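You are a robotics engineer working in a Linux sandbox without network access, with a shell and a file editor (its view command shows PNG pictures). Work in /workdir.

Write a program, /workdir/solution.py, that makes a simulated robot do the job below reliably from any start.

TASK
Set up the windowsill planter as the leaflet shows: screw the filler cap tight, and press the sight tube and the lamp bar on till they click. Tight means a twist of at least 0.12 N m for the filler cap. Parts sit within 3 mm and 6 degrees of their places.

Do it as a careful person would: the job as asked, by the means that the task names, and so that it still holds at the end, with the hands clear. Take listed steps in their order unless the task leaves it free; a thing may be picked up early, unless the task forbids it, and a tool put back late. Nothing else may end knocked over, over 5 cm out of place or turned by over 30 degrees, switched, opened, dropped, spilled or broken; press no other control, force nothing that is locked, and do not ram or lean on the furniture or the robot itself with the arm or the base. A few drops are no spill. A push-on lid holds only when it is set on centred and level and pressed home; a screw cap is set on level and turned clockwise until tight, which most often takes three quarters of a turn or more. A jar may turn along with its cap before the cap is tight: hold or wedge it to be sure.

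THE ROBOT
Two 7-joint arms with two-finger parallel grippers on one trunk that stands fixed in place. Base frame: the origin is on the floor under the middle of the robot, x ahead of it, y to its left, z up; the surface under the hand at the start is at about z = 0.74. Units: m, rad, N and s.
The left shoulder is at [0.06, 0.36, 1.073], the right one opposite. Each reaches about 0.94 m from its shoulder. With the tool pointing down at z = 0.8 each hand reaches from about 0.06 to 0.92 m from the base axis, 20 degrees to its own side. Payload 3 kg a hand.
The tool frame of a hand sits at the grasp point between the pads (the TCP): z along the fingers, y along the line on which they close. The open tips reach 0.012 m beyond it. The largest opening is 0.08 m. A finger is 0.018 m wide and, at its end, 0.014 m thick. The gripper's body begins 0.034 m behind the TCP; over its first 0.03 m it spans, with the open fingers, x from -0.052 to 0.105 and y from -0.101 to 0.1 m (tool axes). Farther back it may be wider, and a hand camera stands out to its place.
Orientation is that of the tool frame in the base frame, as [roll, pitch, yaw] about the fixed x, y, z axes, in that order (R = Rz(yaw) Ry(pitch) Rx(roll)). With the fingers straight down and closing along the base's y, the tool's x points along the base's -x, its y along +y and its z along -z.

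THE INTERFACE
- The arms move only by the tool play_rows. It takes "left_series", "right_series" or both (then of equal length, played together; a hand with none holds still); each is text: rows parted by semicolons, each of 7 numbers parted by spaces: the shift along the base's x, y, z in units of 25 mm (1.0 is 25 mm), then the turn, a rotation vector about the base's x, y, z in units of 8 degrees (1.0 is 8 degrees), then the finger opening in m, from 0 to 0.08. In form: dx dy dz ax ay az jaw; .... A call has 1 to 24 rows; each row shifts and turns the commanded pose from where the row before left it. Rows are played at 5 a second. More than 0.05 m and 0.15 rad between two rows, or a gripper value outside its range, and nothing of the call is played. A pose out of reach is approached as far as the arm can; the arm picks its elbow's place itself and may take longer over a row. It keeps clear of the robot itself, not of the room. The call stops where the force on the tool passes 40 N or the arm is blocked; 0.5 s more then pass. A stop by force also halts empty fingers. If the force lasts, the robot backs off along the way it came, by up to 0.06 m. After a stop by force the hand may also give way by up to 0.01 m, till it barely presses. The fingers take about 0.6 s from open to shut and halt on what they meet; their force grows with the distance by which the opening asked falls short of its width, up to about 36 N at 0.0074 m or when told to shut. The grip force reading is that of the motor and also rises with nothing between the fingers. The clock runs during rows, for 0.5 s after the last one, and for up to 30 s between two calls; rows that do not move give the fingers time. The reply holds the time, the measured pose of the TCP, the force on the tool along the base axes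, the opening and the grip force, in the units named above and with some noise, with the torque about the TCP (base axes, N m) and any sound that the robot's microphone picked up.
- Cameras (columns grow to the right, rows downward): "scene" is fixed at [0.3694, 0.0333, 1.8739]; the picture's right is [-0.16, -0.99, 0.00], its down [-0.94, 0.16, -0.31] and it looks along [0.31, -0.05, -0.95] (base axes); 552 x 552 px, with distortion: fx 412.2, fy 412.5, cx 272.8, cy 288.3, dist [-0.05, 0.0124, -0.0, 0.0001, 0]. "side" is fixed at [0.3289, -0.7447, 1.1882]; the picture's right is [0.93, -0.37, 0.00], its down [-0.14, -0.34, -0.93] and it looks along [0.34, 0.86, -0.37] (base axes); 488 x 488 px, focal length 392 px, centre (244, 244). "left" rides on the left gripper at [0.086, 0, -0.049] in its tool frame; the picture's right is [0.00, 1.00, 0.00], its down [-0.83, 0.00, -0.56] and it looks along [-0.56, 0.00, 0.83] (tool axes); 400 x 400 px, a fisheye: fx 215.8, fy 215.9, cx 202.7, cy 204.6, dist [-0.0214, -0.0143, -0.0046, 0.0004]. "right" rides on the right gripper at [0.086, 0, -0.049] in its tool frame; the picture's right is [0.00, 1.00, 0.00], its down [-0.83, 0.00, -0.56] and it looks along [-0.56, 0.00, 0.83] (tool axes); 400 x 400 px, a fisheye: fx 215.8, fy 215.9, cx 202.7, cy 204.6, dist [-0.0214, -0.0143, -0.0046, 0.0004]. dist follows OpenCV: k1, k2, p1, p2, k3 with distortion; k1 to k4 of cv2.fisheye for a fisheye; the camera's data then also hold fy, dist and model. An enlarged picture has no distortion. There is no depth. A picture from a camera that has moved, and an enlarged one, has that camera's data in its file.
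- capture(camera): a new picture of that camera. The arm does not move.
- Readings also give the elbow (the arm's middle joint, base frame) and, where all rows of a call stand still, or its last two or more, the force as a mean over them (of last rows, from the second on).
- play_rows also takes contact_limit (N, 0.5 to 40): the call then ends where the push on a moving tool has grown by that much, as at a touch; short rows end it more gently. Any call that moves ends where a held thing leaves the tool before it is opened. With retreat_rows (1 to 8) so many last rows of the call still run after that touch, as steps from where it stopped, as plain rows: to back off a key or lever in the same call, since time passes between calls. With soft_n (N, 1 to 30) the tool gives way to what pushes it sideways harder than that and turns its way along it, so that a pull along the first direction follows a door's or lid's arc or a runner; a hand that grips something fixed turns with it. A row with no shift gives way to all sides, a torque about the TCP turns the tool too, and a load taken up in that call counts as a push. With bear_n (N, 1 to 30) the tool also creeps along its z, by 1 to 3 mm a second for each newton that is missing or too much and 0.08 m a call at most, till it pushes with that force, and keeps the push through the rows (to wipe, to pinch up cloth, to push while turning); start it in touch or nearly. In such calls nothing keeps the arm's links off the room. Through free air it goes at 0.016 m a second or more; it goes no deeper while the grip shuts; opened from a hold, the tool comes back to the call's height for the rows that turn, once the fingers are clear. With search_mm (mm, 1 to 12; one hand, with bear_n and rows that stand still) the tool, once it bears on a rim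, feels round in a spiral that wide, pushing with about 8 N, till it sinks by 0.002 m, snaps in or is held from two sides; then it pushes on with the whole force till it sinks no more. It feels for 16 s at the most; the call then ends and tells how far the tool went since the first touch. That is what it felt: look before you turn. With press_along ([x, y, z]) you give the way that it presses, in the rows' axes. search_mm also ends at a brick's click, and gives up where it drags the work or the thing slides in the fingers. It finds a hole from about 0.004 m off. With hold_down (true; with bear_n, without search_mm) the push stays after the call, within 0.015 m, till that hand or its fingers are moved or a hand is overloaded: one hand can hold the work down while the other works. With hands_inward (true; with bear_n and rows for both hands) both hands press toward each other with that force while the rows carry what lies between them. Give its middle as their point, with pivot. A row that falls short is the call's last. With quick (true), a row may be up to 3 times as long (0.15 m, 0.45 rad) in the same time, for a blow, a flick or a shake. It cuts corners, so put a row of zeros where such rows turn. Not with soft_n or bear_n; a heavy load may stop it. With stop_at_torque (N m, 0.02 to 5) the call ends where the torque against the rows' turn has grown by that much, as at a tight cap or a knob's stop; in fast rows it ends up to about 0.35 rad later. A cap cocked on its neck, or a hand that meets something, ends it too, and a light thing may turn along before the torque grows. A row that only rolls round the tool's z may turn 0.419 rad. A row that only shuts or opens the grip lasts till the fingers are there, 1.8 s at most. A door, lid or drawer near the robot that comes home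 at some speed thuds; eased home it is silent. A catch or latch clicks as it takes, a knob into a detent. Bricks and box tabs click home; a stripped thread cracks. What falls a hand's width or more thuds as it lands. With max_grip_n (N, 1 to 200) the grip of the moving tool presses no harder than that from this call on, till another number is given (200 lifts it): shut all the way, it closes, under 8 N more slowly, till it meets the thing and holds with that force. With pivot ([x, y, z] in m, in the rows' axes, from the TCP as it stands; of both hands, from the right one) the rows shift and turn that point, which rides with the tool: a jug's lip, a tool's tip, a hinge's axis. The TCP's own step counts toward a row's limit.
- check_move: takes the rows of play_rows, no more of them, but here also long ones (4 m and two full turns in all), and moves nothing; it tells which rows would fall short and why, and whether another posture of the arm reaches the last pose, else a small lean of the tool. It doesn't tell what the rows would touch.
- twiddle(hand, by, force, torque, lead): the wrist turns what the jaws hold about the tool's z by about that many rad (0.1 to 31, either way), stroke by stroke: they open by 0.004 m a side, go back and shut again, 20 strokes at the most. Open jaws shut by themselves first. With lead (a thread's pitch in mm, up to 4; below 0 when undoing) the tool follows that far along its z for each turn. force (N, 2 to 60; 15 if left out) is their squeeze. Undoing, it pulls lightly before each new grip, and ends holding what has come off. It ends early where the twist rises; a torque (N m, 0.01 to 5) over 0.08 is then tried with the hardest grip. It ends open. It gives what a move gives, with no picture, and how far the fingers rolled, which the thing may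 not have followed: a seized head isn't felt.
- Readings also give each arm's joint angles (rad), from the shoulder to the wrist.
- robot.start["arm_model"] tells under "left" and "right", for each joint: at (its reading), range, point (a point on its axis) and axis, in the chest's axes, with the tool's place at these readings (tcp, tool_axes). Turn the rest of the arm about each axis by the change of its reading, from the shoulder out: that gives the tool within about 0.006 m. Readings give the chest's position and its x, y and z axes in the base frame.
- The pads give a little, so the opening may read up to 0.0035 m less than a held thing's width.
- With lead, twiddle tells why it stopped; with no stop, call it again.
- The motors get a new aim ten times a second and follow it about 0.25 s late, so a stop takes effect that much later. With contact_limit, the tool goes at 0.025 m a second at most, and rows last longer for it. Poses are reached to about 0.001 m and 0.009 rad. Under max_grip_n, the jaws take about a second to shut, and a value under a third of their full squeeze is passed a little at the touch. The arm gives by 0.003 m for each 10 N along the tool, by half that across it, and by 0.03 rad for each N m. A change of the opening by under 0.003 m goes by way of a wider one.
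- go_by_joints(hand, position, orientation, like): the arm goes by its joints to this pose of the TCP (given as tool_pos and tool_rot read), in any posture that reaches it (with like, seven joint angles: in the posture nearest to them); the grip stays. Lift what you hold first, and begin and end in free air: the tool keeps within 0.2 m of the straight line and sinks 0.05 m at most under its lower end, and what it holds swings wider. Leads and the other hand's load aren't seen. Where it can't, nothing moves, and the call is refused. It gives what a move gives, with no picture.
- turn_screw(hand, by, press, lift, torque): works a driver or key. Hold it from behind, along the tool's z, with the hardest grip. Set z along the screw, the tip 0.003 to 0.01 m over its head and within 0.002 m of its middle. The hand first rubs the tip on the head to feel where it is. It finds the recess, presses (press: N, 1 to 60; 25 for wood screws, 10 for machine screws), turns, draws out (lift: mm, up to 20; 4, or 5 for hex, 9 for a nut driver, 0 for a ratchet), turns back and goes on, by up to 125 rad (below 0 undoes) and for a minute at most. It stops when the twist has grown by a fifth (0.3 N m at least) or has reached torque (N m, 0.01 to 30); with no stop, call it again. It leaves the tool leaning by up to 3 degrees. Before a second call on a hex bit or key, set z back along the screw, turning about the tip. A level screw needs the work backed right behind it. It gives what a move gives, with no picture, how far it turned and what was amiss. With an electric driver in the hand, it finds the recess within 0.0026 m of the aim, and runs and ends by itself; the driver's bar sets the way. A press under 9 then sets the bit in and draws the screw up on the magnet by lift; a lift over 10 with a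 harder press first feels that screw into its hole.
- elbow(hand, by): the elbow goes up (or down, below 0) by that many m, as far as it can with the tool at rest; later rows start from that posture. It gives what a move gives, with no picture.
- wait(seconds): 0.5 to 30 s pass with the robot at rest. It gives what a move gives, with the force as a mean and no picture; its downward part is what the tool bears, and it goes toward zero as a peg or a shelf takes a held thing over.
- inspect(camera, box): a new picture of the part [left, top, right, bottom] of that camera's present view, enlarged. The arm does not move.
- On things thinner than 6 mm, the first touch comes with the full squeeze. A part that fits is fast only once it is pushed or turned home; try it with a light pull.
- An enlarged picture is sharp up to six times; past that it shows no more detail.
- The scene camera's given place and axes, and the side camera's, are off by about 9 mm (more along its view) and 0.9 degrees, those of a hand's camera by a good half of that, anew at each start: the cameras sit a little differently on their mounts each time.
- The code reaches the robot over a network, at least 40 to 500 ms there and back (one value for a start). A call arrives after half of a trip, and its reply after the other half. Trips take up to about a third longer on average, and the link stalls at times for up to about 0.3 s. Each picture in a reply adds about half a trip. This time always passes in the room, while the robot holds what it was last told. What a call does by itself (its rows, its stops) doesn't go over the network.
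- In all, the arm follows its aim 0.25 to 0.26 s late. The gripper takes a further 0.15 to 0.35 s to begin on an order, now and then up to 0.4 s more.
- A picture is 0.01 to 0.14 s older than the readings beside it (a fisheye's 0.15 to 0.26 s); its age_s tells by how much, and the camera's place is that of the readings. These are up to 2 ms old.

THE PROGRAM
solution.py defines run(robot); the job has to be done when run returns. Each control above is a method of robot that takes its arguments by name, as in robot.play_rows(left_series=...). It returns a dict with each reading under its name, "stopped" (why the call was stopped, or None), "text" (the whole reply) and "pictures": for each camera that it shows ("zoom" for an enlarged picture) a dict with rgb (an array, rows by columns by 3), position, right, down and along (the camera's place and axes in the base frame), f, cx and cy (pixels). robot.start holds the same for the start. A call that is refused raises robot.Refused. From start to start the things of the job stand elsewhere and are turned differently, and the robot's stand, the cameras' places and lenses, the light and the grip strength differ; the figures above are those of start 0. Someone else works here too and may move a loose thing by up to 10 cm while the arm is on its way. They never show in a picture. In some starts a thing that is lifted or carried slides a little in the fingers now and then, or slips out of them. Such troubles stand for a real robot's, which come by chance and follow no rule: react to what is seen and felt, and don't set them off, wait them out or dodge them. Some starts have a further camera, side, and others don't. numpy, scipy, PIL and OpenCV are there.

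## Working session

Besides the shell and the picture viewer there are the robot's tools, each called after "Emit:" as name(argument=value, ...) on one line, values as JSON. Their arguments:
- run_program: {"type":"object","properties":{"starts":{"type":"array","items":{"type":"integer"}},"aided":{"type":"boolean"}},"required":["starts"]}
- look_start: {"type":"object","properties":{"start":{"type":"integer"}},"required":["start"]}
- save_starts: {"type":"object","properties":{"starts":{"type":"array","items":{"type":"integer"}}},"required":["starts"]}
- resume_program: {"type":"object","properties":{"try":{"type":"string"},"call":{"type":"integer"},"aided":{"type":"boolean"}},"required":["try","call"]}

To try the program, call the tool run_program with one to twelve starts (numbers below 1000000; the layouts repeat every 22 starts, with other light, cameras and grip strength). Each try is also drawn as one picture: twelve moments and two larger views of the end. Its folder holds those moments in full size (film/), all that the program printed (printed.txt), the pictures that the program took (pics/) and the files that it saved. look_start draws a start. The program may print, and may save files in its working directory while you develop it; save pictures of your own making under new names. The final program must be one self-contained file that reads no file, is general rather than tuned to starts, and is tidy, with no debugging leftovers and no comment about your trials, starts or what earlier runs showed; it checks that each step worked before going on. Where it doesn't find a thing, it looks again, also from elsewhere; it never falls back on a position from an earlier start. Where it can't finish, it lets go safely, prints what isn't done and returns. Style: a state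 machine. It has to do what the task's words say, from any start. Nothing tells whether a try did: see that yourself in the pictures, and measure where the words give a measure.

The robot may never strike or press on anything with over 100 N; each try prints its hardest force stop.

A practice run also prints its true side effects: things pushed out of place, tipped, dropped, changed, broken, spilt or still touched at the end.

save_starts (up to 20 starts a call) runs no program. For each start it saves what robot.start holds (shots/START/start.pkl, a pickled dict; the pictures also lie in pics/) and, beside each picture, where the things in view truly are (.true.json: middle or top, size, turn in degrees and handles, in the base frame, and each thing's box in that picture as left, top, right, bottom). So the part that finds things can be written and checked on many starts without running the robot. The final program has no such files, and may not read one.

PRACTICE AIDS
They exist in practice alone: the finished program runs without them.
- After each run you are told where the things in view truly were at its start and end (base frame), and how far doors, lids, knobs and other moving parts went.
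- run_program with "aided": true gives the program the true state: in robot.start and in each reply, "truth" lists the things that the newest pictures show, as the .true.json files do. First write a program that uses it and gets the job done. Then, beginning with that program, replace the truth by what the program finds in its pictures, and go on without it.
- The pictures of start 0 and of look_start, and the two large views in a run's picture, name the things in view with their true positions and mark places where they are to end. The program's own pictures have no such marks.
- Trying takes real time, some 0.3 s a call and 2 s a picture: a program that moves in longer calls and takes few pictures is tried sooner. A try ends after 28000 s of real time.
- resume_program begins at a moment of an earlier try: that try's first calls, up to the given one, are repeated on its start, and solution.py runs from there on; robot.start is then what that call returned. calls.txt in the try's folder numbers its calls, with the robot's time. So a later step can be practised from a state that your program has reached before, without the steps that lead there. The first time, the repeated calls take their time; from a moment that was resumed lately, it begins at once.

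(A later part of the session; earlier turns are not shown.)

```bash
cd /workdir; cat dev/e_plan.py
```

```text
# ---------------------------------------------------------------- planning

@dataclass(frozen=True)
class Handling:
    """How a kind of part is held and seated; lengths in mm."""
    width: float            # between the pads
    tip: float              # the fingertips' height over its foot
    entry: float            # how far over its seat it may first meet something
    shown: float = 0        # the height from which it can be seen once seated
    push: float = 3         # the force that seats it, N
    click: float = 0        # the force that then makes it click, N
    at: tuple = (0, 0)      # where it is held
    peeks: tuple = ((0, 0, 40),)    # the shifts in the tank's frame, best first, that show the camera its seat
    spins: tuple = ()       # the headings, in quarter turns, at which it can be held; any if none is given


HANDLING = {
    "float": Handling(11.7, 55, 57, shown=57),
    "deck": Handling(12, 12.4, 25, push=4, at=FIN, spins=(0, 2),
                     peeks=((0, -170, 90), (0, -140, 60), (0, -200, 150), (0, -80, 20))),
    "cap": Handling(35, 4, 6),
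    "tube": Handling(30, 28, 21, push=4, click=9),
    "pot": Handling(46.7, 33.8, 33, shown=32.7),
    "seedling": Handling(30.5, 40.7, 40, shown=39),
    "dome": Handling(14.7, 54.2, 40),
    "post": Handling(15.8, 166, 50, shown=62, push=4, spins=(0, 1, 2, 3)),
    "bar": Handling(22, 2.5, 14, click=7, at=LAMP_BLOCK, spins=(1, 3), peeks=((50, 0, 10), (-50, 0, 10))),
}
LEANS = (0, 0.17, -0.25, 0.33, 0.5, -0.5, 0.7, -0.75, 0.88)
RAISING_LEANS = (1.15, -0.8, 1.3, -0.65, 1.0, -0.95, 1.45)
JAW_PLAYS = (14, 7)
LIFT, HOVER, CARRY_HEIGHT = 0.048, 0.012, TABLE + 0.09
GOOD_PLAN, POOR_PLAN = 2.0, 1.5


def grasp_of(kind, spin, lean):
    """The tool's frame in that of the part that it holds. The tips stop short of the part's far side."""
    how, along, across = HANDLING[kind], np.cos(lean), abs(np.sin(lean))
    short = max(12.3 * across - 9 * along + 2 * (lean < 1), 12.3 * across + 9 * along - how.width / 2 + 1.5
                if abs(lean) > 0.6 and kind in ("float", "post") else 0, 0)
    reach = 12.3 * along + 9 * across
    return Frame((vec(*how.at, how.tip + reach) + about_z(spin)[:, 0] * short * np.sign(lean)) / 1000, tool_axes(spin, lean))


def spins_of(kind, frame):
    if HANDLING[kind].spins:
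        return np.pi / 2 * vec(*HANDLING[kind].spins)
    if frame.tilt < 0.15:
        return np.radians(np.arange(0, 360, 10))
    return np.arctan2(frame.R[2, 1], frame.R[2, 0]) + vec(0, np.pi)


def gap_between(points, solids, frame):
    local = frame.into(points)
    return min(solid.distance(local).min(initial=1.0) for solid in solids)


class Space:
    """The things on the table as a cloud of points that the arms keep clear of."""

    def __init__(self, things):
        self.points = np.vstack([np.zeros((0, 3))] + [thing.skin for thing in things])

    def around(self, point, radius, floor=0.0):
        points = self.points[self.points[:, 2] > floor]
        return points[np.linalg.norm(points - point, axis=1) < radius]

    def arm_gap(self, pose, elbow, wrist):
        """The clearance of all but the fingers."""
        back = pose.frame @ BACKWARD
        body = HAND_BODY + [HAND_CAMERA]
        gaps = [gap_between(self.around(back.out((0, 0, 0.07)), 0.16), body, back), lowest(body, back) - TABLE - 0.008]
        joints = back.out((0, 0, 0.13)), back.out((0, 0, WRIST_BACK + 0.02)), wrist, elbow
        high = self.points[self.points[:, 2] > min(joint[2] for joint in joints) - 0.09]
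        for start, end, radius in zip(joints, joints[1:], (0.047, 0.056, 0.06)):
            share = np.clip((high - start) @ (end - start) / norm(end - start) ** 2, 0, 1)
            gaps.append(np.linalg.norm(high - start - share[:, None] * (end - start), axis=1).min(initial=1.0) - radius)
        return min(gaps)

    def finger_gap(self, pose, opening, downward=False):
        """The fingers' clearance; on the way down, what stays under their tips does not count."""
        back, fingers = pose.frame @ BACKWARD, finger_blocks(round(opening))
        return gap_between(self.around(pose.p, 0.1, downward * lowest(fingers, back)), fingers, back)

    def free(self, arm, poses, margin, opening, load=None):
        """Whether the arm reaches all these poses and clears everything by a margin, with its load."""
        room, elbows, wrists = arm.posture(poses)
        if room.min() < 0.002:
            return False
        for pose, elbow, wrist in zip(poses, elbows, wrists):
            if min(self.finger_gap(pose, opening), self.arm_gap(pose, elbow, wrist)) < margin:
                return False
            if load and gap_between(self.around(pose.p, 0.24), BULK[load.kind], pose.frame @ load.frame) < margin:
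                return False
        return True

    def route(self, arm, start, goal, opening, load=None):
        """Poses to go through: up, across as low as is safe, and down. None if there is no free way."""
        hanging = [pose.p[2] - lowest(BULK[load.kind], pose.frame @ load.frame) if load else 0.04
                   for pose in (start, start.toward(goal, 0.5), goal)]
        floor = max(start.p[2], goal.p[2], CARRY_HEIGHT + max(hanging))
        for margin, rise, back in itertools.product((0.018, 0.006), np.arange(0, 0.3, 0.025), (0, 0.05, 0.12)):
            first, last = (pose.level(floor + rise).moved(back * unit((arm.shoulder - pose.p) * (1, 1, 0)))
                           for pose in (start, goal))
            ends = start.steps_to(first, 0.02, 1) + last.steps_to(goal, 0.02, 1)[:-1]
            if (self.free(arm, [first] + first.steps_to(last, 0.03, 0.25), margin, opening, load)
                    and (self.free(arm, ends, 0.003, opening, load) if back else arm.posture(ends)[0].min() > 0)):
                return [first, last, goal]
        return None

    def vantage(self, arm, point, heading, lean, distance, margin=0.03):
        """A pose whose camera looks at a point, drawn back and up as far as need be; None if there is none."""
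        axes = tool_axes(heading, lean)
        ideal = Pose(Frame(point - axes @ (CAMERA_AT + distance * CAMERA_ALONG), axes), heading)
        inward = unit((arm.shoulder - ideal.p) * (1, 1, 0))
        for back, rise in sorted(itertools.product(np.arange(0, 0.25, 0.03), np.arange(0, 0.16, 0.03)), key=sum):
            pose = ideal.moved(back * inward + rise * UP)
            if arm.posture([pose])[0][0] > 0.015 and self.free(arm, [pose], margin, 80):
                return pose
        return None

    def holds(self, arm, kind, frame, lean, opening, lift):
        """The ways to hold a part that stands in a frame, as (worth, spin, pose)."""
        options = [(spin, pose) for spin in spins_of(kind, frame)
                   for pose in arm.windings(frame @ grasp_of(kind, spin, lean))]
        poses = [pose for _, pose in options]
        room, elbows, wrists = arm.posture(poses)
        room = np.minimum(room, arm.posture([pose.raised(lift) for pose in poses])[0])
        own, floor, found = Space([Thing(kind, frame)]), lowest(BULK[kind], frame) - 0.002, []
        for index in np.flatnonzero(room > 0.004):
            spin, pose = options[index]
            gap = self.finger_gap(pose, opening, downward=True)
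            if lowest(finger_blocks(round(opening)), pose.frame @ BACKWARD) < floor:
                continue
            for space in (self, own):
                if gap > 0.002:
                    gap = min(gap, space.arm_gap(pose, elbows[index], wrists[index]) + 0.004 * (space is own) - 0.002)
            if gap > 0.002:
                worth = min(gap / 0.012, 1) + 20 * min(room[index], 0.03) - 0.03 * abs(pose.heading - arm.bearing(pose.p))
                failures = sum(norm((pose.p - tried.p)[:2]) < 0.02 and abs(pose.heading - tried.heading) < 0.6
                               for tried in arm.mishaps)
                found.append((worth - 0.4 * failures, spin, pose))
        return found


@dataclass
class Plan:
    """One hand takes a part at the pick pose and lets go of it at the place pose."""
    worth: float
    arm: Arm
    part: Thing
    pick: Pose
    place: Pose
    opening: float
    purpose: str = "seat"

    def __post_init__(self):
        self.load = Thing(self.part.kind, self.pick.frame.inverse() @ self.part.frame)
        self.goal = self.place.frame @ self.load.frame

    @property
    def hover(self):
        return self.place.raised(HANDLING[self.part.kind].entry / 1000 + HOVER)


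def plan_move(arms, part, goal, others):
    """The best plan to bring a part to a goal frame among other things, or None."""
    space, how, best = Space(others), HANDLING[part.kind], None
    lying = part.frame.tilt > 1
    for play, lean, (rank, arm) in itertools.product(JAW_PLAYS, RAISING_LEANS if lying else LEANS, enumerate(arms)):
        cost, opening = (0.5 if lying else 1) * abs(lean) + 0.15 * rank + 0.13 * (JAW_PLAYS[0] - play), how.width + play
        if best and best.worth > 3.1 - cost:
            continue
        picks = space.holds(arm, part.kind, part.frame, lean, opening, LIFT)
        places = space.holds(arm, part.kind, goal, lean, opening, how.entry / 1000 + HOVER) if picks else []
        plans = [Plan(first + second - cost - 0.01 * abs(place.heading - pick.heading), arm, part, pick, place, opening)
                 for (first, spin, pick), (second, other_spin, place) in itertools.product(picks, places)
                 if spin == other_spin or part.kind not in ("deck", "bar")]
        for plan in sorted(plans, key=lambda plan: -plan.worth)[:2]:
            if (not best or plan.worth > best.worth) and space.route(
                    arm, plan.pick.raised(LIFT), plan.hover, how.width, plan.load):
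                best = plan
    return best


def free_spots(part, others, overhead):
    """Frames on bare table at which a part could wait, the roomiest and handiest first."""
    points = Space([thing for thing in others if "tray" not in thing.kind]).points
    rims = Space([thing for thing in others if "tray" in thing.kind]).points
    yaws = (0, -np.pi / 2, np.pi / 2, np.pi) if part.kind in ("deck", "bar") else (0,)
    spots = []
    for x, y, yaw in itertools.product(np.arange(0.36, 0.7, 0.05), np.arange(-0.5, 0.65, 0.05), yaws):
        frame = upright(x, y, TABLE, yaw)
        if overhead.bare(frame.out(SKIN[part.kind])) and gap_between(rims, BULK[part.kind], frame) > 0.03:
            room = gap_between(points[::3] * (1, 1, 0) + TABLE * UP, BULK[part.kind], frame)
            if room > 0.04:
                spots.append((min(room, 0.14) - 0.1 * norm(frame.p - part.frame.p), frame))
    return [frame for _, frame in sorted(spots, key=lambda spot: -spot[0])]


def plan_relay(arms, part, goal, others, overhead):
    """A plan to set a part down where a better plan can take it on to its goal."""
    spots = free_spots(part, others, overhead)
    spots = sorted(spots[:max(len(spots) // 2, 8)], key=lambda spot: norm(spot.p - goal.p) + norm(spot.p - part.frame.p))
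    for spot in spots[:8]:
        first = plan_move(arms, part, spot, others)
        if not first and not HANDLING[part.kind].spins:
            return None
        second = first and plan_move(arms, Thing(part.kind, spot), goal, others)
        if second and second.worth > GOOD_PLAN:
            return replace(first, purpose="aside")
    return None


def plan_clearing(arms, part, goal, others, loose, overhead):
    """A plan to move aside a loose neighbour that keeps the hand from a part or from its goal."""
    def nearness(thing):
        return min(np.linalg.norm(thing.skin - frame.p - 0.12 * UP, axis=1).min() for frame in (part.frame, goal))

    for blocker in sorted((thing for thing in loose if thing is not part), key=nearness)[:3]:
        rest = [thing for thing in others if thing is not blocker]
        if plan_move(arms, part, goal, rest) or plan_relay(arms, part, goal, rest, overhead):
            for spot in free_spots(blocker, rest + [part], overhead)[:8]:
                after = rest + [Thing(blocker.kind, spot)]
                plan = plan_move(arms, blocker, spot, rest + [part])
                if plan and (plan_move(arms, part, goal, after) or plan_relay(arms, part, goal, after, overhead)):
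                    return replace(plan, purpose="aside")
    return None


def plan_drag(arms, part, goal, things, planter):
    """A plan to slide the planter, by its deck, a little way from a part that stands too close to it."""
    deck = next(thing for thing in planter if thing.kind == "deck")
    rest = [thing for thing in things if thing not in planter + [part]]
    for way in (0.018, 0.03):
        shift = -way * np.sign(deck.frame.into(part.frame.p)[1]) * deck.frame.R[:, 1]
        after = [Thing(thing.kind, thing.frame.moved(shift)) for thing in planter]
        if plan_move(arms, part, goal.moved(shift), rest + after):
            plan = plan_move(arms, deck, deck.frame.moved(shift), [thing for thing in things if thing is not deck])
            return plan and replace(plan, purpose="drag")
    return None


def plan_step(arms, parts, goal, things, loose, overhead):
    """The next move toward getting one of some like parts to a goal: direct if that is easy, else by a detour."""
    def others(part):
        return [thing for thing in things if thing is not part]

    best = None
    for part in parts:
        plan = plan_move(arms, part, goal, others(part))
        if plan and (not best or plan.worth > best.worth):
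            best = plan
        if best and best.worth > GOOD_PLAN:
            return best
    for part in parts:
        plan = plan_relay(arms, part, goal, others(part), overhead)
        if plan and plan.worth > (best.worth + 0.3 if best else 0):
            best = plan
    if not best or best.worth < POOR_PLAN:
        for part in parts:
            plan = plan_clearing(arms, part, goal, others(part), loose, overhead)
            if plan:
                return plan
    return best
```

```bash
cd /workdir; head -c 29000 dev/f_job.py
```

```text
# ---------------------------------------------------------------- what stands where

DECK_HEIGHT = 0.055
DECKED = SHAPES["tank"] + [solid.altered(lift=DECK_HEIGHT) for solid in SHAPES["deck"]]
SEEN = 0.6


def fit_mount(views, frame):
    """Finds how a hand camera sits on its mount from its views of the empty tank. Gives that and the tank's frame."""
    inside = views[0].project(frame.out(SKIN["tank"] * (0.7, 0.5, 1)))
    white = np.median(sample(views[0].smooth, inside[None])[0], axis=0)
    hues, mount = [view.without(white) for view in views], np.zeros(6)
    ways = freedoms(frame, x=0.02, y=0.02, yaw=0.05)
    for slack in (0.03, 0.006, 0.003):
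        fits = [(view, *locate([view], [TUB], frame, freedoms(frame, None, 0.01, 0.01, 0.01, 0.02, 0.02, 0.05),
                               freedoms(frame, x=slack, y=slack, z=slack / 2, yaw=2 * slack))) for view in hues]
        fits = [(view, first) for view, first, support in fits if support > SEEN + 0.1]
        if len(fits) < 4:
            raise Trouble("the pictures of the tank do not agree")
        clear, firsts = zip(*fits)
        frame, _ = refine(clear, [TUB], frame, ways, firsts, mount)
        for view in views + hues:
            view.camera = view.given.nudged(mount)

    def socket_seen(guess):
        return sum(match(view.behind([Thing("tub", guess)]), [POST_SOCKET], guess, freedoms(guess, x=0.001, y=0.001))[1]
                   for view in views)

    frame, _ = refine(views + hues, SHAPES["tank"], max(frame, frame @ HALF_TURN, key=socket_seen), ways, None, mount)
    return mount, frame


class Bench:
    """The things on the table: the tank, the parts mounted on it, the loose parts and the rest."""

    def __init__(self):
        self.tank, self.mounted, self.loose, self.fixed, self.refuted = None, [], [], [], []
        self.overhead, self.drift = None, np.zeros(3)

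    @property
    def planter(self):
        return [self.tank] + self.mounted if self.tank else []

    @property
    def things(self):
        return self.fixed + self.loose + self.planter

    def others(self, thing):
        return [other for other in self.things if other is not thing]

    def on_tank(self, kind):
        return next((part for part in self.mounted if part.kind == kind), None)

    def survey(self, robot, wanted):
        """Finds everything afresh with the scene camera."""
        def view_of(picture):
            return View({**picture, "position": picture["position"] + self.drift})

        views = [view_of(robot.capture(camera="scene")["pictures"]["scene"])]
        for x, y in itertools.product((0.47, 0.87), (-0.36, 0.08, 0.52)):
            box = views[0].box(patch_of_table(x, y, 0.22), 0)
            views.append(view_of(robot.inspect(camera="scene", box=box)["pictures"]["zoom"]))
        self.overhead = Overhead(views, wood_colour(views[1:4]), (0.24, -0.62), (1.15, 0.78))
        self.find_tank(self.overhead)
        found = recognise(self.overhead, wanted + Counter(SCENERY), self.planter, self.refuted)
        self.loose = [thing for thing in found if thing.kind in PARTS]
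        self.fixed = [thing for thing in found if thing.kind in SCENERY]
        back = max((thing.frame.p[0] + 0.19 for thing in found if thing.kind == "leaflet"), default=1.02)
        self.fixed.append(Thing("wall", upright(back, 0, TABLE, -np.pi / 2)))

    def correct(self, shift):
        """Takes it that the scene camera has seen everything off by a shift."""
        self.drift = self.drift + shift
        self.overhead.camera = self.overhead.camera.moved(shift)
        for thing in self.loose + self.fixed:
            thing.frame = thing.frame.moved(shift)

    def move_tank(self, frame):
        for part in self.mounted:
            part.frame = frame @ self.tank.frame.inverse() @ part.frame
        self.tank.frame = frame

    def find_tank(self, overhead):
        kind, height = ("deck", DECK_HEIGHT) if self.on_tank("deck") else ("tank", 0)
        found = overhead.search(kind, [rest.raised(height) for rest in standing(kind)])
        if not found or found[0][0] < 0.7:
            raise Trouble("the tank is not to be seen")
        frame = found[0][1]
        self.tank = self.tank or Thing("tank", frame)
        before = self.tank.frame.yaw
        self.move_tank(upright(*frame.p[:2], TABLE, before + wrap(frame.yaw - before, np.pi)))

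    def measure_tank(self, views, slack, pivot=None, swivel=0.0):
        """Fits the planter near where it was, if the views show enough of it; it may have swivelled about a pivot."""
        solids = DECKED if self.on_tank("deck") else SHAPES["tank"]
        views = [view.behind(part for part in self.mounted + self.loose if part is not self.on_tank("deck"))
                 for view in views]
        frame = self.tank.frame
        if len(outline(views[0], solids, frame)[0]) < 25:
            return
        frame, support = locate(views, solids, frame, freedoms(frame, x=0.01, y=0.01, z=0.0015, yaw=0.05),
                                freedoms(frame, pivot, x=slack, y=slack, yaw=4 * slack + swivel))
        if support < SEEN - 0.15:
            raise Trouble("the tank is not where it was")
        self.move_tank(upright(*frame.p[:2], TABLE, frame.yaw))

    def screened(self, view, thing):
        """A view of a thing, of which its neighbours may hide a part."""
        return view.behind(other for other in self.loose + self.planter
                           if other is not thing and other.near(thing.frame.p, 0.12))

    def measure(self, views, thing, slack):
        """Fits a thing near where it is thought to be. Gives its frame and the fit's support."""
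        frame, pivot, tipping = thing.frame, Frame(thing.middle), 0.05 * (thing.frame.tilt > 0.03)
        swivel = 0.12 * bool(HANDLING[thing.kind].spins or tipping)
        return locate([self.screened(view, thing) for view in views], SHAPES[thing.kind], frame,
                      freedoms(frame, pivot, 0.01, 0.01, 0.002, tipping, tipping, swivel),
                      freedoms(frame, pivot, x=slack, y=slack, yaw=swivel))

    def examine(self, view, part):
        """Finds how a part rests that may have fallen."""
        screened, pivot, fits = self.screened(view, part), Frame(part.middle), []
        matches = [match(screened, SHAPES[part.kind], rest, freedoms(rest, pivot, x=0.018, y=0.018, yaw=0.12))
                   for rest in rests_near(part)]
        for part.frame, _ in sorted(matches, key=lambda entry: -entry[1])[:8]:
            for _ in range(3):
                part.frame, support = self.measure([view], part, 0.003)
            fits.append((support - 0.03 * (part.frame.tilt > 0.03), part.frame))
        support, part.frame = max(fits, key=lambda fit: fit[0])
        return support

    def confirm(self, views, part, slack):
        """Measures a part that has to be there."""
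        frame, support = self.measure(views, part, slack)
        if support < SEEN:
            self.refuted.append(Thing(part.kind, part.frame))
            raise Trouble(f"the {part.kind} is not where it was")
        part.frame = frame

    def refresh(self, view, part):
        """Corrects the places of a part and of those neighbours that a view shows in full."""
        for thing in self.loose:
            if (thing is not part and norm(thing.frame.p - part.frame.p) < 0.2
                    and self.screened(view, thing).visible(thing.skin).mean() > 0.9):
                frame, support = self.measure([view], thing, 0.015)
                if support > SEEN + 0.1:
                    thing.frame = frame
        self.confirm([view], part, 0.02)


# ---------------------------------------------------------------- the job

def seat_at(spot, height):
    return Frame(vec(*spot, height) / 1000)


# The leaflet's order: each part with its seat in the tank's frame.
STEPS = [Thing("float", seat_at(WELL, 5)), Thing("deck", seat_at((0, 0), 55)),
         Thing("cap", seat_at(NECK, 72.7)), Thing("tube", seat_at(WELL, 65)),
         *[Thing(kind, seat_at(HOLES[hole], height))
           for kind, height in (("pot", 33), ("seedling", 36), ("dome", 65)) for hole in (1, 0, 2)],
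         Thing("post", seat_at(SOCKET, 5)), Thing("bar", seat_at((0, 28.8), 195))]
CAP_HOME, CAP_PITCH, CAP_TORQUE, CAP_STROKE = seat_at(NECK, 65), 0.0025, 0.19, 2.6

# Looks at the tank for calibration: its point in the picture's middle, heading, lean and distance.
SIGHTS = [((0, 0), 0, 0, 0.35), ((0, 0.13), 0.3, 0, 0.3), ((0, 0.05), 1.5, 0, 0.2), ((-0.12, 0), 0, -0.2, 0.36),
          ((0, -0.1), -0.3, 0, 0.22), ((0, -0.05), -1.5, 0, 0.33), ((0, 0), -2.9, 0.1, 0.27)]
# The middles of the squares in which the hand cameras search the table.
TOUR = [(0.5, 0.55), (0.8, 0.55), (0.8, 0.25), (0.5, 0.25), (0.5, -0.05), (0.8, -0.05), (0.8, -0.35), (0.5, -0.35)]
# Sideways offsets, in mm, at which a part that does not go in is tried again.
RETRIES = [(0, 0), (0, 0), (1.3, 0), (-1.3, 0), (0, 1.3), (0, -1.3), (1.7, 1.7), (-1.7, -1.7), (1.7, -1.7), (-1.7, 1.7)]
DEPTH_TOLERANCE = 0.0035
MOST_SETBACKS, MOST_STATES = 14, 400


class Job:
    """The state machine. Each state is a method that gives the next one."""

    def __init__(self, robot):
        self.robot, self.bench = robot, Bench()
        self.arms = [Arm(robot, name) for name in HANDS]
        self.steps = list(STEPS)
        self.plan = self.held = self.seat = self.target = self.sight = None
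        self.attempt = self.setbacks = 0
        self.dragged = self.cap_tight = False
        self.troubles = (Trouble, robot.Refused, ValueError, IndexError, cv2.error)

    def run(self):
        state = self.survey
        for _ in range(MOST_STATES):
            try:
                state = state()
            except self.troubles as trouble:
                self.note(trouble)
                state = self.recover
            if state is None or self.setbacks > MOST_SETBACKS:
                break
        self.finish()

    # ------------------------------------------------------------ helpers

    def note(self, setback):
        print("Setback:", setback)
        self.setbacks += 1

    @property
    def arm(self):
        """The arm at work."""
        return self.arms[0]

    @property
    def how(self):
        return HANDLING[self.plan.part.kind]

    @property
    def carried(self):
        """The held part in the base frame."""
        return Thing(self.held.kind, self.arm.pose.frame @ self.held.frame)

    @property
    def needed(self):
        return Counter(step.kind for step in self.steps)

    def holding_at(self, frame):
        """The pose that brings the held part to a frame."""
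        return Pose.of(frame @ self.held.frame.inverse(), self.plan.place.heading)

    def hovering_over(self, frame):
        return self.holding_at(frame).raised(self.how.entry / 1000 + HOVER)

    def use(self, arm):
        if arm is not self.arm:
            self.park(self.arm)
            self.arms.reverse()

    def use_nearer(self, point):
        self.use(min(self.arms, key=lambda arm: norm(arm.shoulder - point)))

    def way_to(self, arm, goal):
        opening = self.how.width if self.held else 1000 * arm.jaw
        return Space(self.bench.things).route(arm, arm.aim, goal, opening, self.held)

    def park(self, arm):
        if norm(arm.aim.p - arm.home.p) > 0.02:
            arm.move(*self.way_to(arm, arm.home) or (arm.aim.level(arm.home.p[2]), arm.home))

    def travel(self, goal):
        way = self.way_to(self.arm, goal)
        if not way:
            raise Trouble("there is no free way for the hand")
        self.arm.move(way[0], way[0], way[1], way[1], goal, speed=0.14 if self.held else 0.2, rest=2)
        self.feel_held()

    def feel_grip(self, kind):
        """Makes sure that the fingers have shut on the right width."""
        if abs(1000 * self.arm.width - HANDLING[kind].width + 1) > 3:
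            raise Trouble(f"the {kind} is not between the pads")

    def feel_held(self):
        if self.held and self.arm.width < 0.005:
            raise Trouble(f"the {self.held.kind} has left the fingers")

    def go_to_see(self, thing, heading):
        """Takes the hand camera to where it sees a thing well, at about that heading if it can."""
        arm, space, points = self.arm, Space(self.bench.things), thing.skin
        middle, distance, options = points.mean(0), 0.17 + 0.4 * np.ptp(SKIN[thing.kind], axis=0).max(), []
        bearing = arm.bearing(middle)
        for way, lean in itertools.product((heading, bearing, bearing + 1.5, bearing - 1.5), (0.1, 0.45)):
            pose = space.vantage(arm, middle, way, lean, distance)
            if pose:
                share = self.bench.screened(arm.imagine(pose), thing).visible(points).mean()
                options.append((share - 0.03 * len(options), pose))
                if share > 0.7:
                    break
        if not options:
            raise Trouble(f"there is no place to see the {thing.kind} from")
        self.travel(max(options, key=lambda option: option[0])[1])

    # ------------------------------------------------------------ finding things

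    def survey(self):
        """Takes the arms out of the scene camera's way and finds everything."""
        for arm in self.arms:
            self.park(arm)
        self.bench.survey(self.robot, self.needed)
        return self.calibrate

    def calibrate(self):
        """Finds how a hand's camera sits on its mount, from several pictures of the tank."""
        waiting = [arm for arm in self.arms if arm.wood is None]
        if not waiting:
            return self.search
        self.use(waiting[0])
        arm, bench, views = self.arm, self.bench, []
        before = bench.tank.frame.p
        for (ahead, aside), heading, lean, distance in SIGHTS:
            point = bench.tank.frame.p + (ahead, arm.side * aside, 0.03)
            pose = Space(bench.things).vantage(arm, point, arm.bearing(point) + arm.side * heading, lean, distance)
            if pose:
                self.travel(pose)
                views.append(arm.look())
                if len(views) == 1:
                    bench.find_tank(Overhead(views, wood_colour(views), before - 0.27, before + 0.27))
        arm.mount, bench.tank.frame = fit_mount(views, bench.tank.frame)
        arm.wood = wood_colour(views)
        if len(waiting) == 2:
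            bench.correct(bench.tank.frame.p - before)
        return self.calibrate

    def search(self):
        """Goes over the table with the hand cameras for parts that the scene camera has not found."""
        bench = self.bench
        for x, y in TOUR:
            missing, middle = self.needed - Counter(part.kind for part in bench.loose), vec(x, y, TABLE)
            if not missing:
                break
            self.use_nearer(middle)
            arm = self.arm
            pose = Space(bench.things).vantage(arm, middle, arm.bearing(middle), -0.1, 0.38)
            if not pose:
                continue
            self.travel(pose)
            views = [arm.look()] + [arm.look(patch_of_table(x + ahead, y + aside, 0.1))
                                    for ahead, aside in itertools.product((-0.09, 0.09), repeat=2)]
            for part in recognise(Overhead(views, arm.wood, middle - 0.21, middle + 0.21), missing, bench.things):
                part.frame, support = bench.measure([arm.look(part.skin)], part, 0.008)
                if support > SEEN + 0.15:
                    bench.loose.append(part)
        return self.scout

    def scout(self):
        """Makes sure where the lamp post stands, since it is tall enough to be in an arm's way."""
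        for post in [part for part in self.bench.loose if part.kind == "post"]:
            self.use_nearer(post.frame.p)
            self.go_to_see(post, self.arm.bearing(post.frame.p))
            self.bench.refresh(self.arm.look(), post)
        return self.choose

    def choose(self):
        """Plans the next move for the leaflet's next step."""
        bench = self.bench
        if bench.on_tank("cap") and not self.cap_tight:
            return self.tighten
        if not self.steps:
            return None
        step = self.steps[0]
        parts = [part for part in bench.loose if part.kind == step.kind]
        if not parts:
            raise Trouble(f"no {step.kind} is to be seen")
        goal = bench.tank.frame @ step.frame
        self.plan = plan_step(self.arms, parts, goal, bench.things, bench.loose, bench.overhead)
        if not self.plan and bench.on_tank("deck") and not self.dragged:
            self.plan = plan_drag(self.arms, parts[0], goal, bench.things, bench.planter)
        if not self.plan:
            raise Trouble(f"no hand can get at the {step.kind}")
        self.use(self.plan.arm)
        return self.approach

    def approach(self):
        """Looks at the part from near by, and plans again with what is seen."""
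        plan, part = self.plan, self.plan.part
        self.arm.jaw = (self.how.width + JAW_PLAYS[0]) / 1000
        self.go_to_see(part, plan.pick.heading)
        self.sight = self.arm.look()
        self.bench.refresh(self.sight, part)
        fresh = plan_move([self.arm], part, plan.goal, self.bench.others(part))
        if not fresh:
            self.note(f"there is less room round the {part.kind} than there seemed to be")
            return self.choose
        self.plan = replace(fresh, purpose=plan.purpose)
        return self.pick

    # ------------------------------------------------------------ moving a part

    def pick(self):
        """Measures the part from right over it, grips it and lifts it."""
        plan, part, arm = self.plan, self.plan.part, self.arm
        arm.jaw = plan.opening / 1000
        self.travel(plan.pick.raised(LIFT))
        close = arm.look(part.skin)
        self.bench.confirm([close], part, 0.005)
        part.frame, _ = self.bench.measure([close, self.sight], part, 0.002)
        plan.pick = Pose.of(part.frame @ plan.load.frame.inverse(), plan.pick.heading)
        arm.settle(plan.pick.raised(LIFT - 0.004))
        arm.move(plan.pick.raised(0.004), speed=0.025, contact_limit=5)
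        arm.settle(plan.pick)
        arm.set_jaw(0)
        self.feel_grip(part.kind)
        if plan.purpose == "drag":
            return self.drag
        self.bench.loose.remove(part)
        self.held = Thing(part.kind, arm.pose.frame.inverse() @ part.frame)
        arm.move(arm.aim.raised(LIFT), speed=0.06)
        self.feel_held()
        self.seat, self.attempt = self.bench.tank.frame.inverse() @ plan.goal, 0
        return self.align if plan.purpose == "seat" else self.set_aside

    def peek(self, hover):
        """A pose near the hover pose from which the camera sees past the held part."""
        space = Space(self.bench.things)
        poses = [hover.moved(self.bench.tank.frame.R @ offset / 1000) for offset in self.how.peeks]
        return next((pose for pose in poses if space.free(self.arm, [pose], 0.012, self.how.width, self.held)), hover)

    def see_held(self, view):
        """Measures how the part sits in the fingers, between which it may have slid or swung."""
        tool, fits = self.arm.pose.frame, []
        solids = LAMP_BAR if self.held.kind == "bar" else SHAPES[self.held.kind]
        for slide, swing in itertools.product((0, 0.013, 0.026), (0, -0.11, 0.11, -0.22, 0.22)):
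            guess = (tool @ Frame(np.zeros(3), turn((0, swing, 0))) @ self.held.frame).raised(-slide)
            frame, support = locate([view], solids, guess, freedoms(guess, tool, 0.002, 0.0005, 0.002, 0.02, 0.04, 0.01),
                                    freedoms(guess, tool, x=0.005, z=0.007, pitch=0.06))
            fits.append((support - 0.6 * abs(swing) - 1.5 * slide, frame))
            if support > 0.93:
                break
        support, frame = max(fits, key=lambda fit: fit[0])
        if support < SEEN:
            raise Trouble(f"the {self.held.kind} is not seen in the fingers")
        self.held.frame = tool.inverse() @ frame

    def see_seat(self, views, slack):
        """Measures what the held part goes on: the post for the bar, else the planter. Gives the seat's frame."""
        bench = self.bench
        if self.held.kind != "bar":
            bench.measure_tank(views, slack)
            return bench.tank.frame @ self.seat
        post = bench.on_tank("post")
        frame, support = locate([bench.screened(views[0], post)], SHAPES["post"], post.frame,
                                freedoms(post.frame, None, 0.003, 0.003, 0, 0.015, 0.015),
                                freedoms(post.frame, x=0.008, y=0.008))
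        if support < SEEN:
            raise Trouble("the post is not seen in its socket")
        return frame @ post.frame.inverse() @ bench.tank.frame @ self.seat

    def align(self):
        """Measures the held part and its seat, from over that."""
        arm = self.arm
        self.travel(self.peek(self.hovering_over(self.bench.tank.frame @ self.seat)))
        wide = arm.look().behind([self.carried])
        target = self.see_seat([wide], 0.015)
        self.travel(self.hovering_over(target))
        close = arm.look(np.vstack([self.carried.skin, Thing(self.held.kind, target).skin]))
        self.see_held(close)
        self.target = self.see_seat([wide, close.behind([self.carried])], 0.002)
        return self.lower

    def sink(self, target):
        """Lowers the held part till it meets something; gives how far it stays over the target."""
        arm, goal = self.arm, self.holding_at(target)
        arm.settle(goal.raised(self.how.entry / 1000 + 0.003), self.held.frame.p, 0.0008)
        for _ in range(4):
            before = arm.pose.p[2]
            arm.go(arm.aim.level(goal.p[2] - 0.003), speed=0.012, contact_limit=self.how.push)
            short = self.carried.frame.p[2] - target.p[2]
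            if short < DEPTH_TOLERANCE / 2 or before - arm.pose.p[2] < 0.0007:
                break
        self.feel_held()
        return short

    def lower(self):
        """Seats the part, and presses it till it clicks if it is one that does."""
        arm = self.arm
        arm.heard = ""
        short = self.sink(self.target.moved(vec(*RETRIES[self.attempt], 0) / 1000))
        if self.how.click and short < 2 * DEPTH_TOLERANCE:
            arm.bear(self.how.click)
        seated = "snap" in arm.heard if self.how.click else short < DEPTH_TOLERANCE
        if seated:
            return self.release
        self.attempt += 1
        arm.move(arm.aim.level(self.hovering_over(self.target).p[2]), speed=0.04)
        if self.attempt == len(RETRIES):
            raise Trouble(f"the {self.held.kind} does not go in")
        return self.align

    def let_go(self):
        if self.arm.force[2] > 3:
            self.arm.bear(1.5)
        self.arm.set_jaw(self.plan.opening / 1000)
        self.held = None
        self.arm.move(self.arm.aim.raised(LIFT), speed=0.06, rest=2)

    def set_aside(self):
        """Stands the held part on the table for later."""
        plan = self.plan
        self.travel(self.hovering_over(plan.goal))
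        self.see_held(self.arm.look(self.carried.skin))
        if self.sink(plan.goal) > DEPTH_TOLERANCE:
            raise Trouble(f"something lies where the {plan.part.kind} was to wait")
        self.bench.loose.append(Thing(plan.part.kind, plan.goal))
        self.let_go()
        return self.choose

    def drag(self):
        """Slides the planter by the deck's fin."""
        arm, bench = self.arm, self.bench
        shift = (self.plan.goal.p - self.plan.part.frame.p) * (1, 1, 0)
        self.dragged = True
        arm.move(arm.aim.moved(shift), speed=0.015, rest=1, contact_limit=10)
        bench.move_tank(bench.tank.frame.moved(shift))
        self.let_go()
        bench.measure_tank([arm.look()], 0.01)
        return self.choose

    def release(self):
        self.bench.mounted.append(Thing(self.steps.pop(0).kind, self.target))
        self.let_go()
        return self.check

    def see_seated(self, part):
        """Whether the hand camera shows a mounted part at its seat."""
        shown, target = HANDLING[part.kind].shown / 1000, part.frame
        solids = [solid.altered(shown) for solid in SHAPES[part.kind] if solid.high > shown]
        points = np.vstack([solid.points for solid in solids])
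        frame, support = locate([self.arm.look(target.out(points))], solids, target,
                                freedoms(target, None, 0.002, 0.002, 0.002, 0.02, 0.02, 0.01),
                                freedoms(target, x=0.004, y=0.004))
        sway = 0.015 * (target.p[2] - TABLE)
        return support > 0.3 and norm((frame.out(points) - target.out(points)).mean(0)) < 0.0035 + sway

    def see_planter(self, pivot=None, swivel=0.0):
        bench = self.bench
        self.go_to_see(bench.on_tank("deck") or bench.tank, self.arm.bearing(bench.tank.frame.p))
        bench.measure_tank([self.arm.look()], 0.01, pivot, swivel)

    def check(self):
        """Looks whether the part stayed in its seat; measures the planter now if the next part would hide it."""
        part = self.bench.mounted[-1]
        seated = self.see_seated(part)
        if not seated or any(step.kind in ("deck", "bar") for step in self.steps[:1]):
            self.see_planter()
        if not (seated or self.see_seated(part)):
            self.bench.mounted.pop()
            self.steps.insert(0, Thing(part.kind, self.seat))
            raise Trouble(f"the {part.kind} is not seen in its seat")
        return self.choose

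    # ------------------------------------------------------------ the cap

    def cap_grip(self, heading):
        return Pose.at((self.bench.tank.frame @ CAP_HOME).p + 0.0183 * UP, heading)

    def stroke_of(self, arm):
        """The longest run of headings, clockwise, through which an arm can turn the cap."""
        space = Space(self.bench.others(self.bench.on_tank("cap")))
        headings = arm.bearing(self.cap_grip(0).p) + np.arange(3.6, -3.7, -0.1)
        runs = itertools.groupby(headings, lambda heading: space.free(arm, [self.cap_grip(heading)], 0.004, 44))
        return max((list(run) for free, run in runs if free), key=len, default=[])[1:-1]

    def snug(self):
        """Turns the cap on by small steps under a firm push; whether the twist rose to that of a tight one."""
        arm, twists = self.arm, []
        arm.bear(16)
        for _ in range(30):
            arm.move(Pose.at(arm.aim.p, arm.aim.heading - 0.012))
            twists.append(arm.moment[2])
            if sum(twists[-4:]) > 4 * CAP_TORQUE:
                return True
            if len(twists) > 7 and np.mean(twists[-4:]) < CAP_TORQUE / 4:
                break
        return False

    def turn_cap(self, first, last):
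        """One stroke, pressing down so that the tank does not turn along; whether the cap got tight."""
        arm = self.arm
        arm.move(self.cap_grip(first))
        arm.settle(self.cap_grip(first), tolerance=0.001)
        arm.set_jaw(0)
        self.feel_grip("cap")
        arm.bear(8)
        end = Pose.at(arm.aim.p - CAP_PITCH * (first - last) / (2 * np.pi) * UP, last)
        tight = not arm.go(end, swing=0.55, stop_at_torque=0.11) and self.snug()
        arm.bear(1.5)
        arm.set_jaw(0.046)
        return tight

    def tighten(self):
        """Screws the cap down, stroke by stroke."""
        bench = self.bench
        stroke, arm = max(((self.stroke_of(arm), arm) for arm in self.arms), key=lambda option: len(option[0]))
        if len(stroke) < 5:
            raise Trouble("there is no room to turn the cap")
        self.use(arm)
        middle, half = (stroke[0] + stroke[-1]) / 2, min(stroke[0] - stroke[-1], CAP_STROKE) / 2
        arm.jaw = 0.046
        self.travel(self.cap_grip(middle + half).raised(LIFT))
        bench.measure_tank([arm.look()], 0.015)
        arm.settle(self.cap_grip(middle + half).raised(0.04))
        arm.move(self.cap_grip(middle + half), speed=0.025, contact_limit=5)
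        tight = any(self.turn_cap(middle + half, middle - half) for _ in range(int(15 / half)))
        arm.move(arm.aim.raised(LIFT), speed=0.06, rest=2)
        cap = bench.on_tank("cap")
        cap.frame = bench.tank.frame @ CAP_HOME
        self.cap_tight = tight and self.see_seated(cap)
        self.see_planter(cap.frame, 0.3)
        if not self.cap_tight:
            raise Trouble("the cap is not tight")
        return self.choose

    # ------------------------------------------------------------ when things go wrong

    def put_back(self):
        """Stands a held part where it came from, opens the fingers and draws them up."""
        arm = self.arm
        if self.held and arm.width > 0.005:
            back = Pose.of(self.plan.part.frame @ self.held.frame.inverse(), self.plan.pick.heading)
            high = max(arm.aim.p[2], back.p[2] + 0.22)
            way = self.way_to(arm, back.raised(LIFT)) or (arm.aim.level(high), back.level(high), back.raised(LIFT))
            arm.go(*way, speed=0.
```

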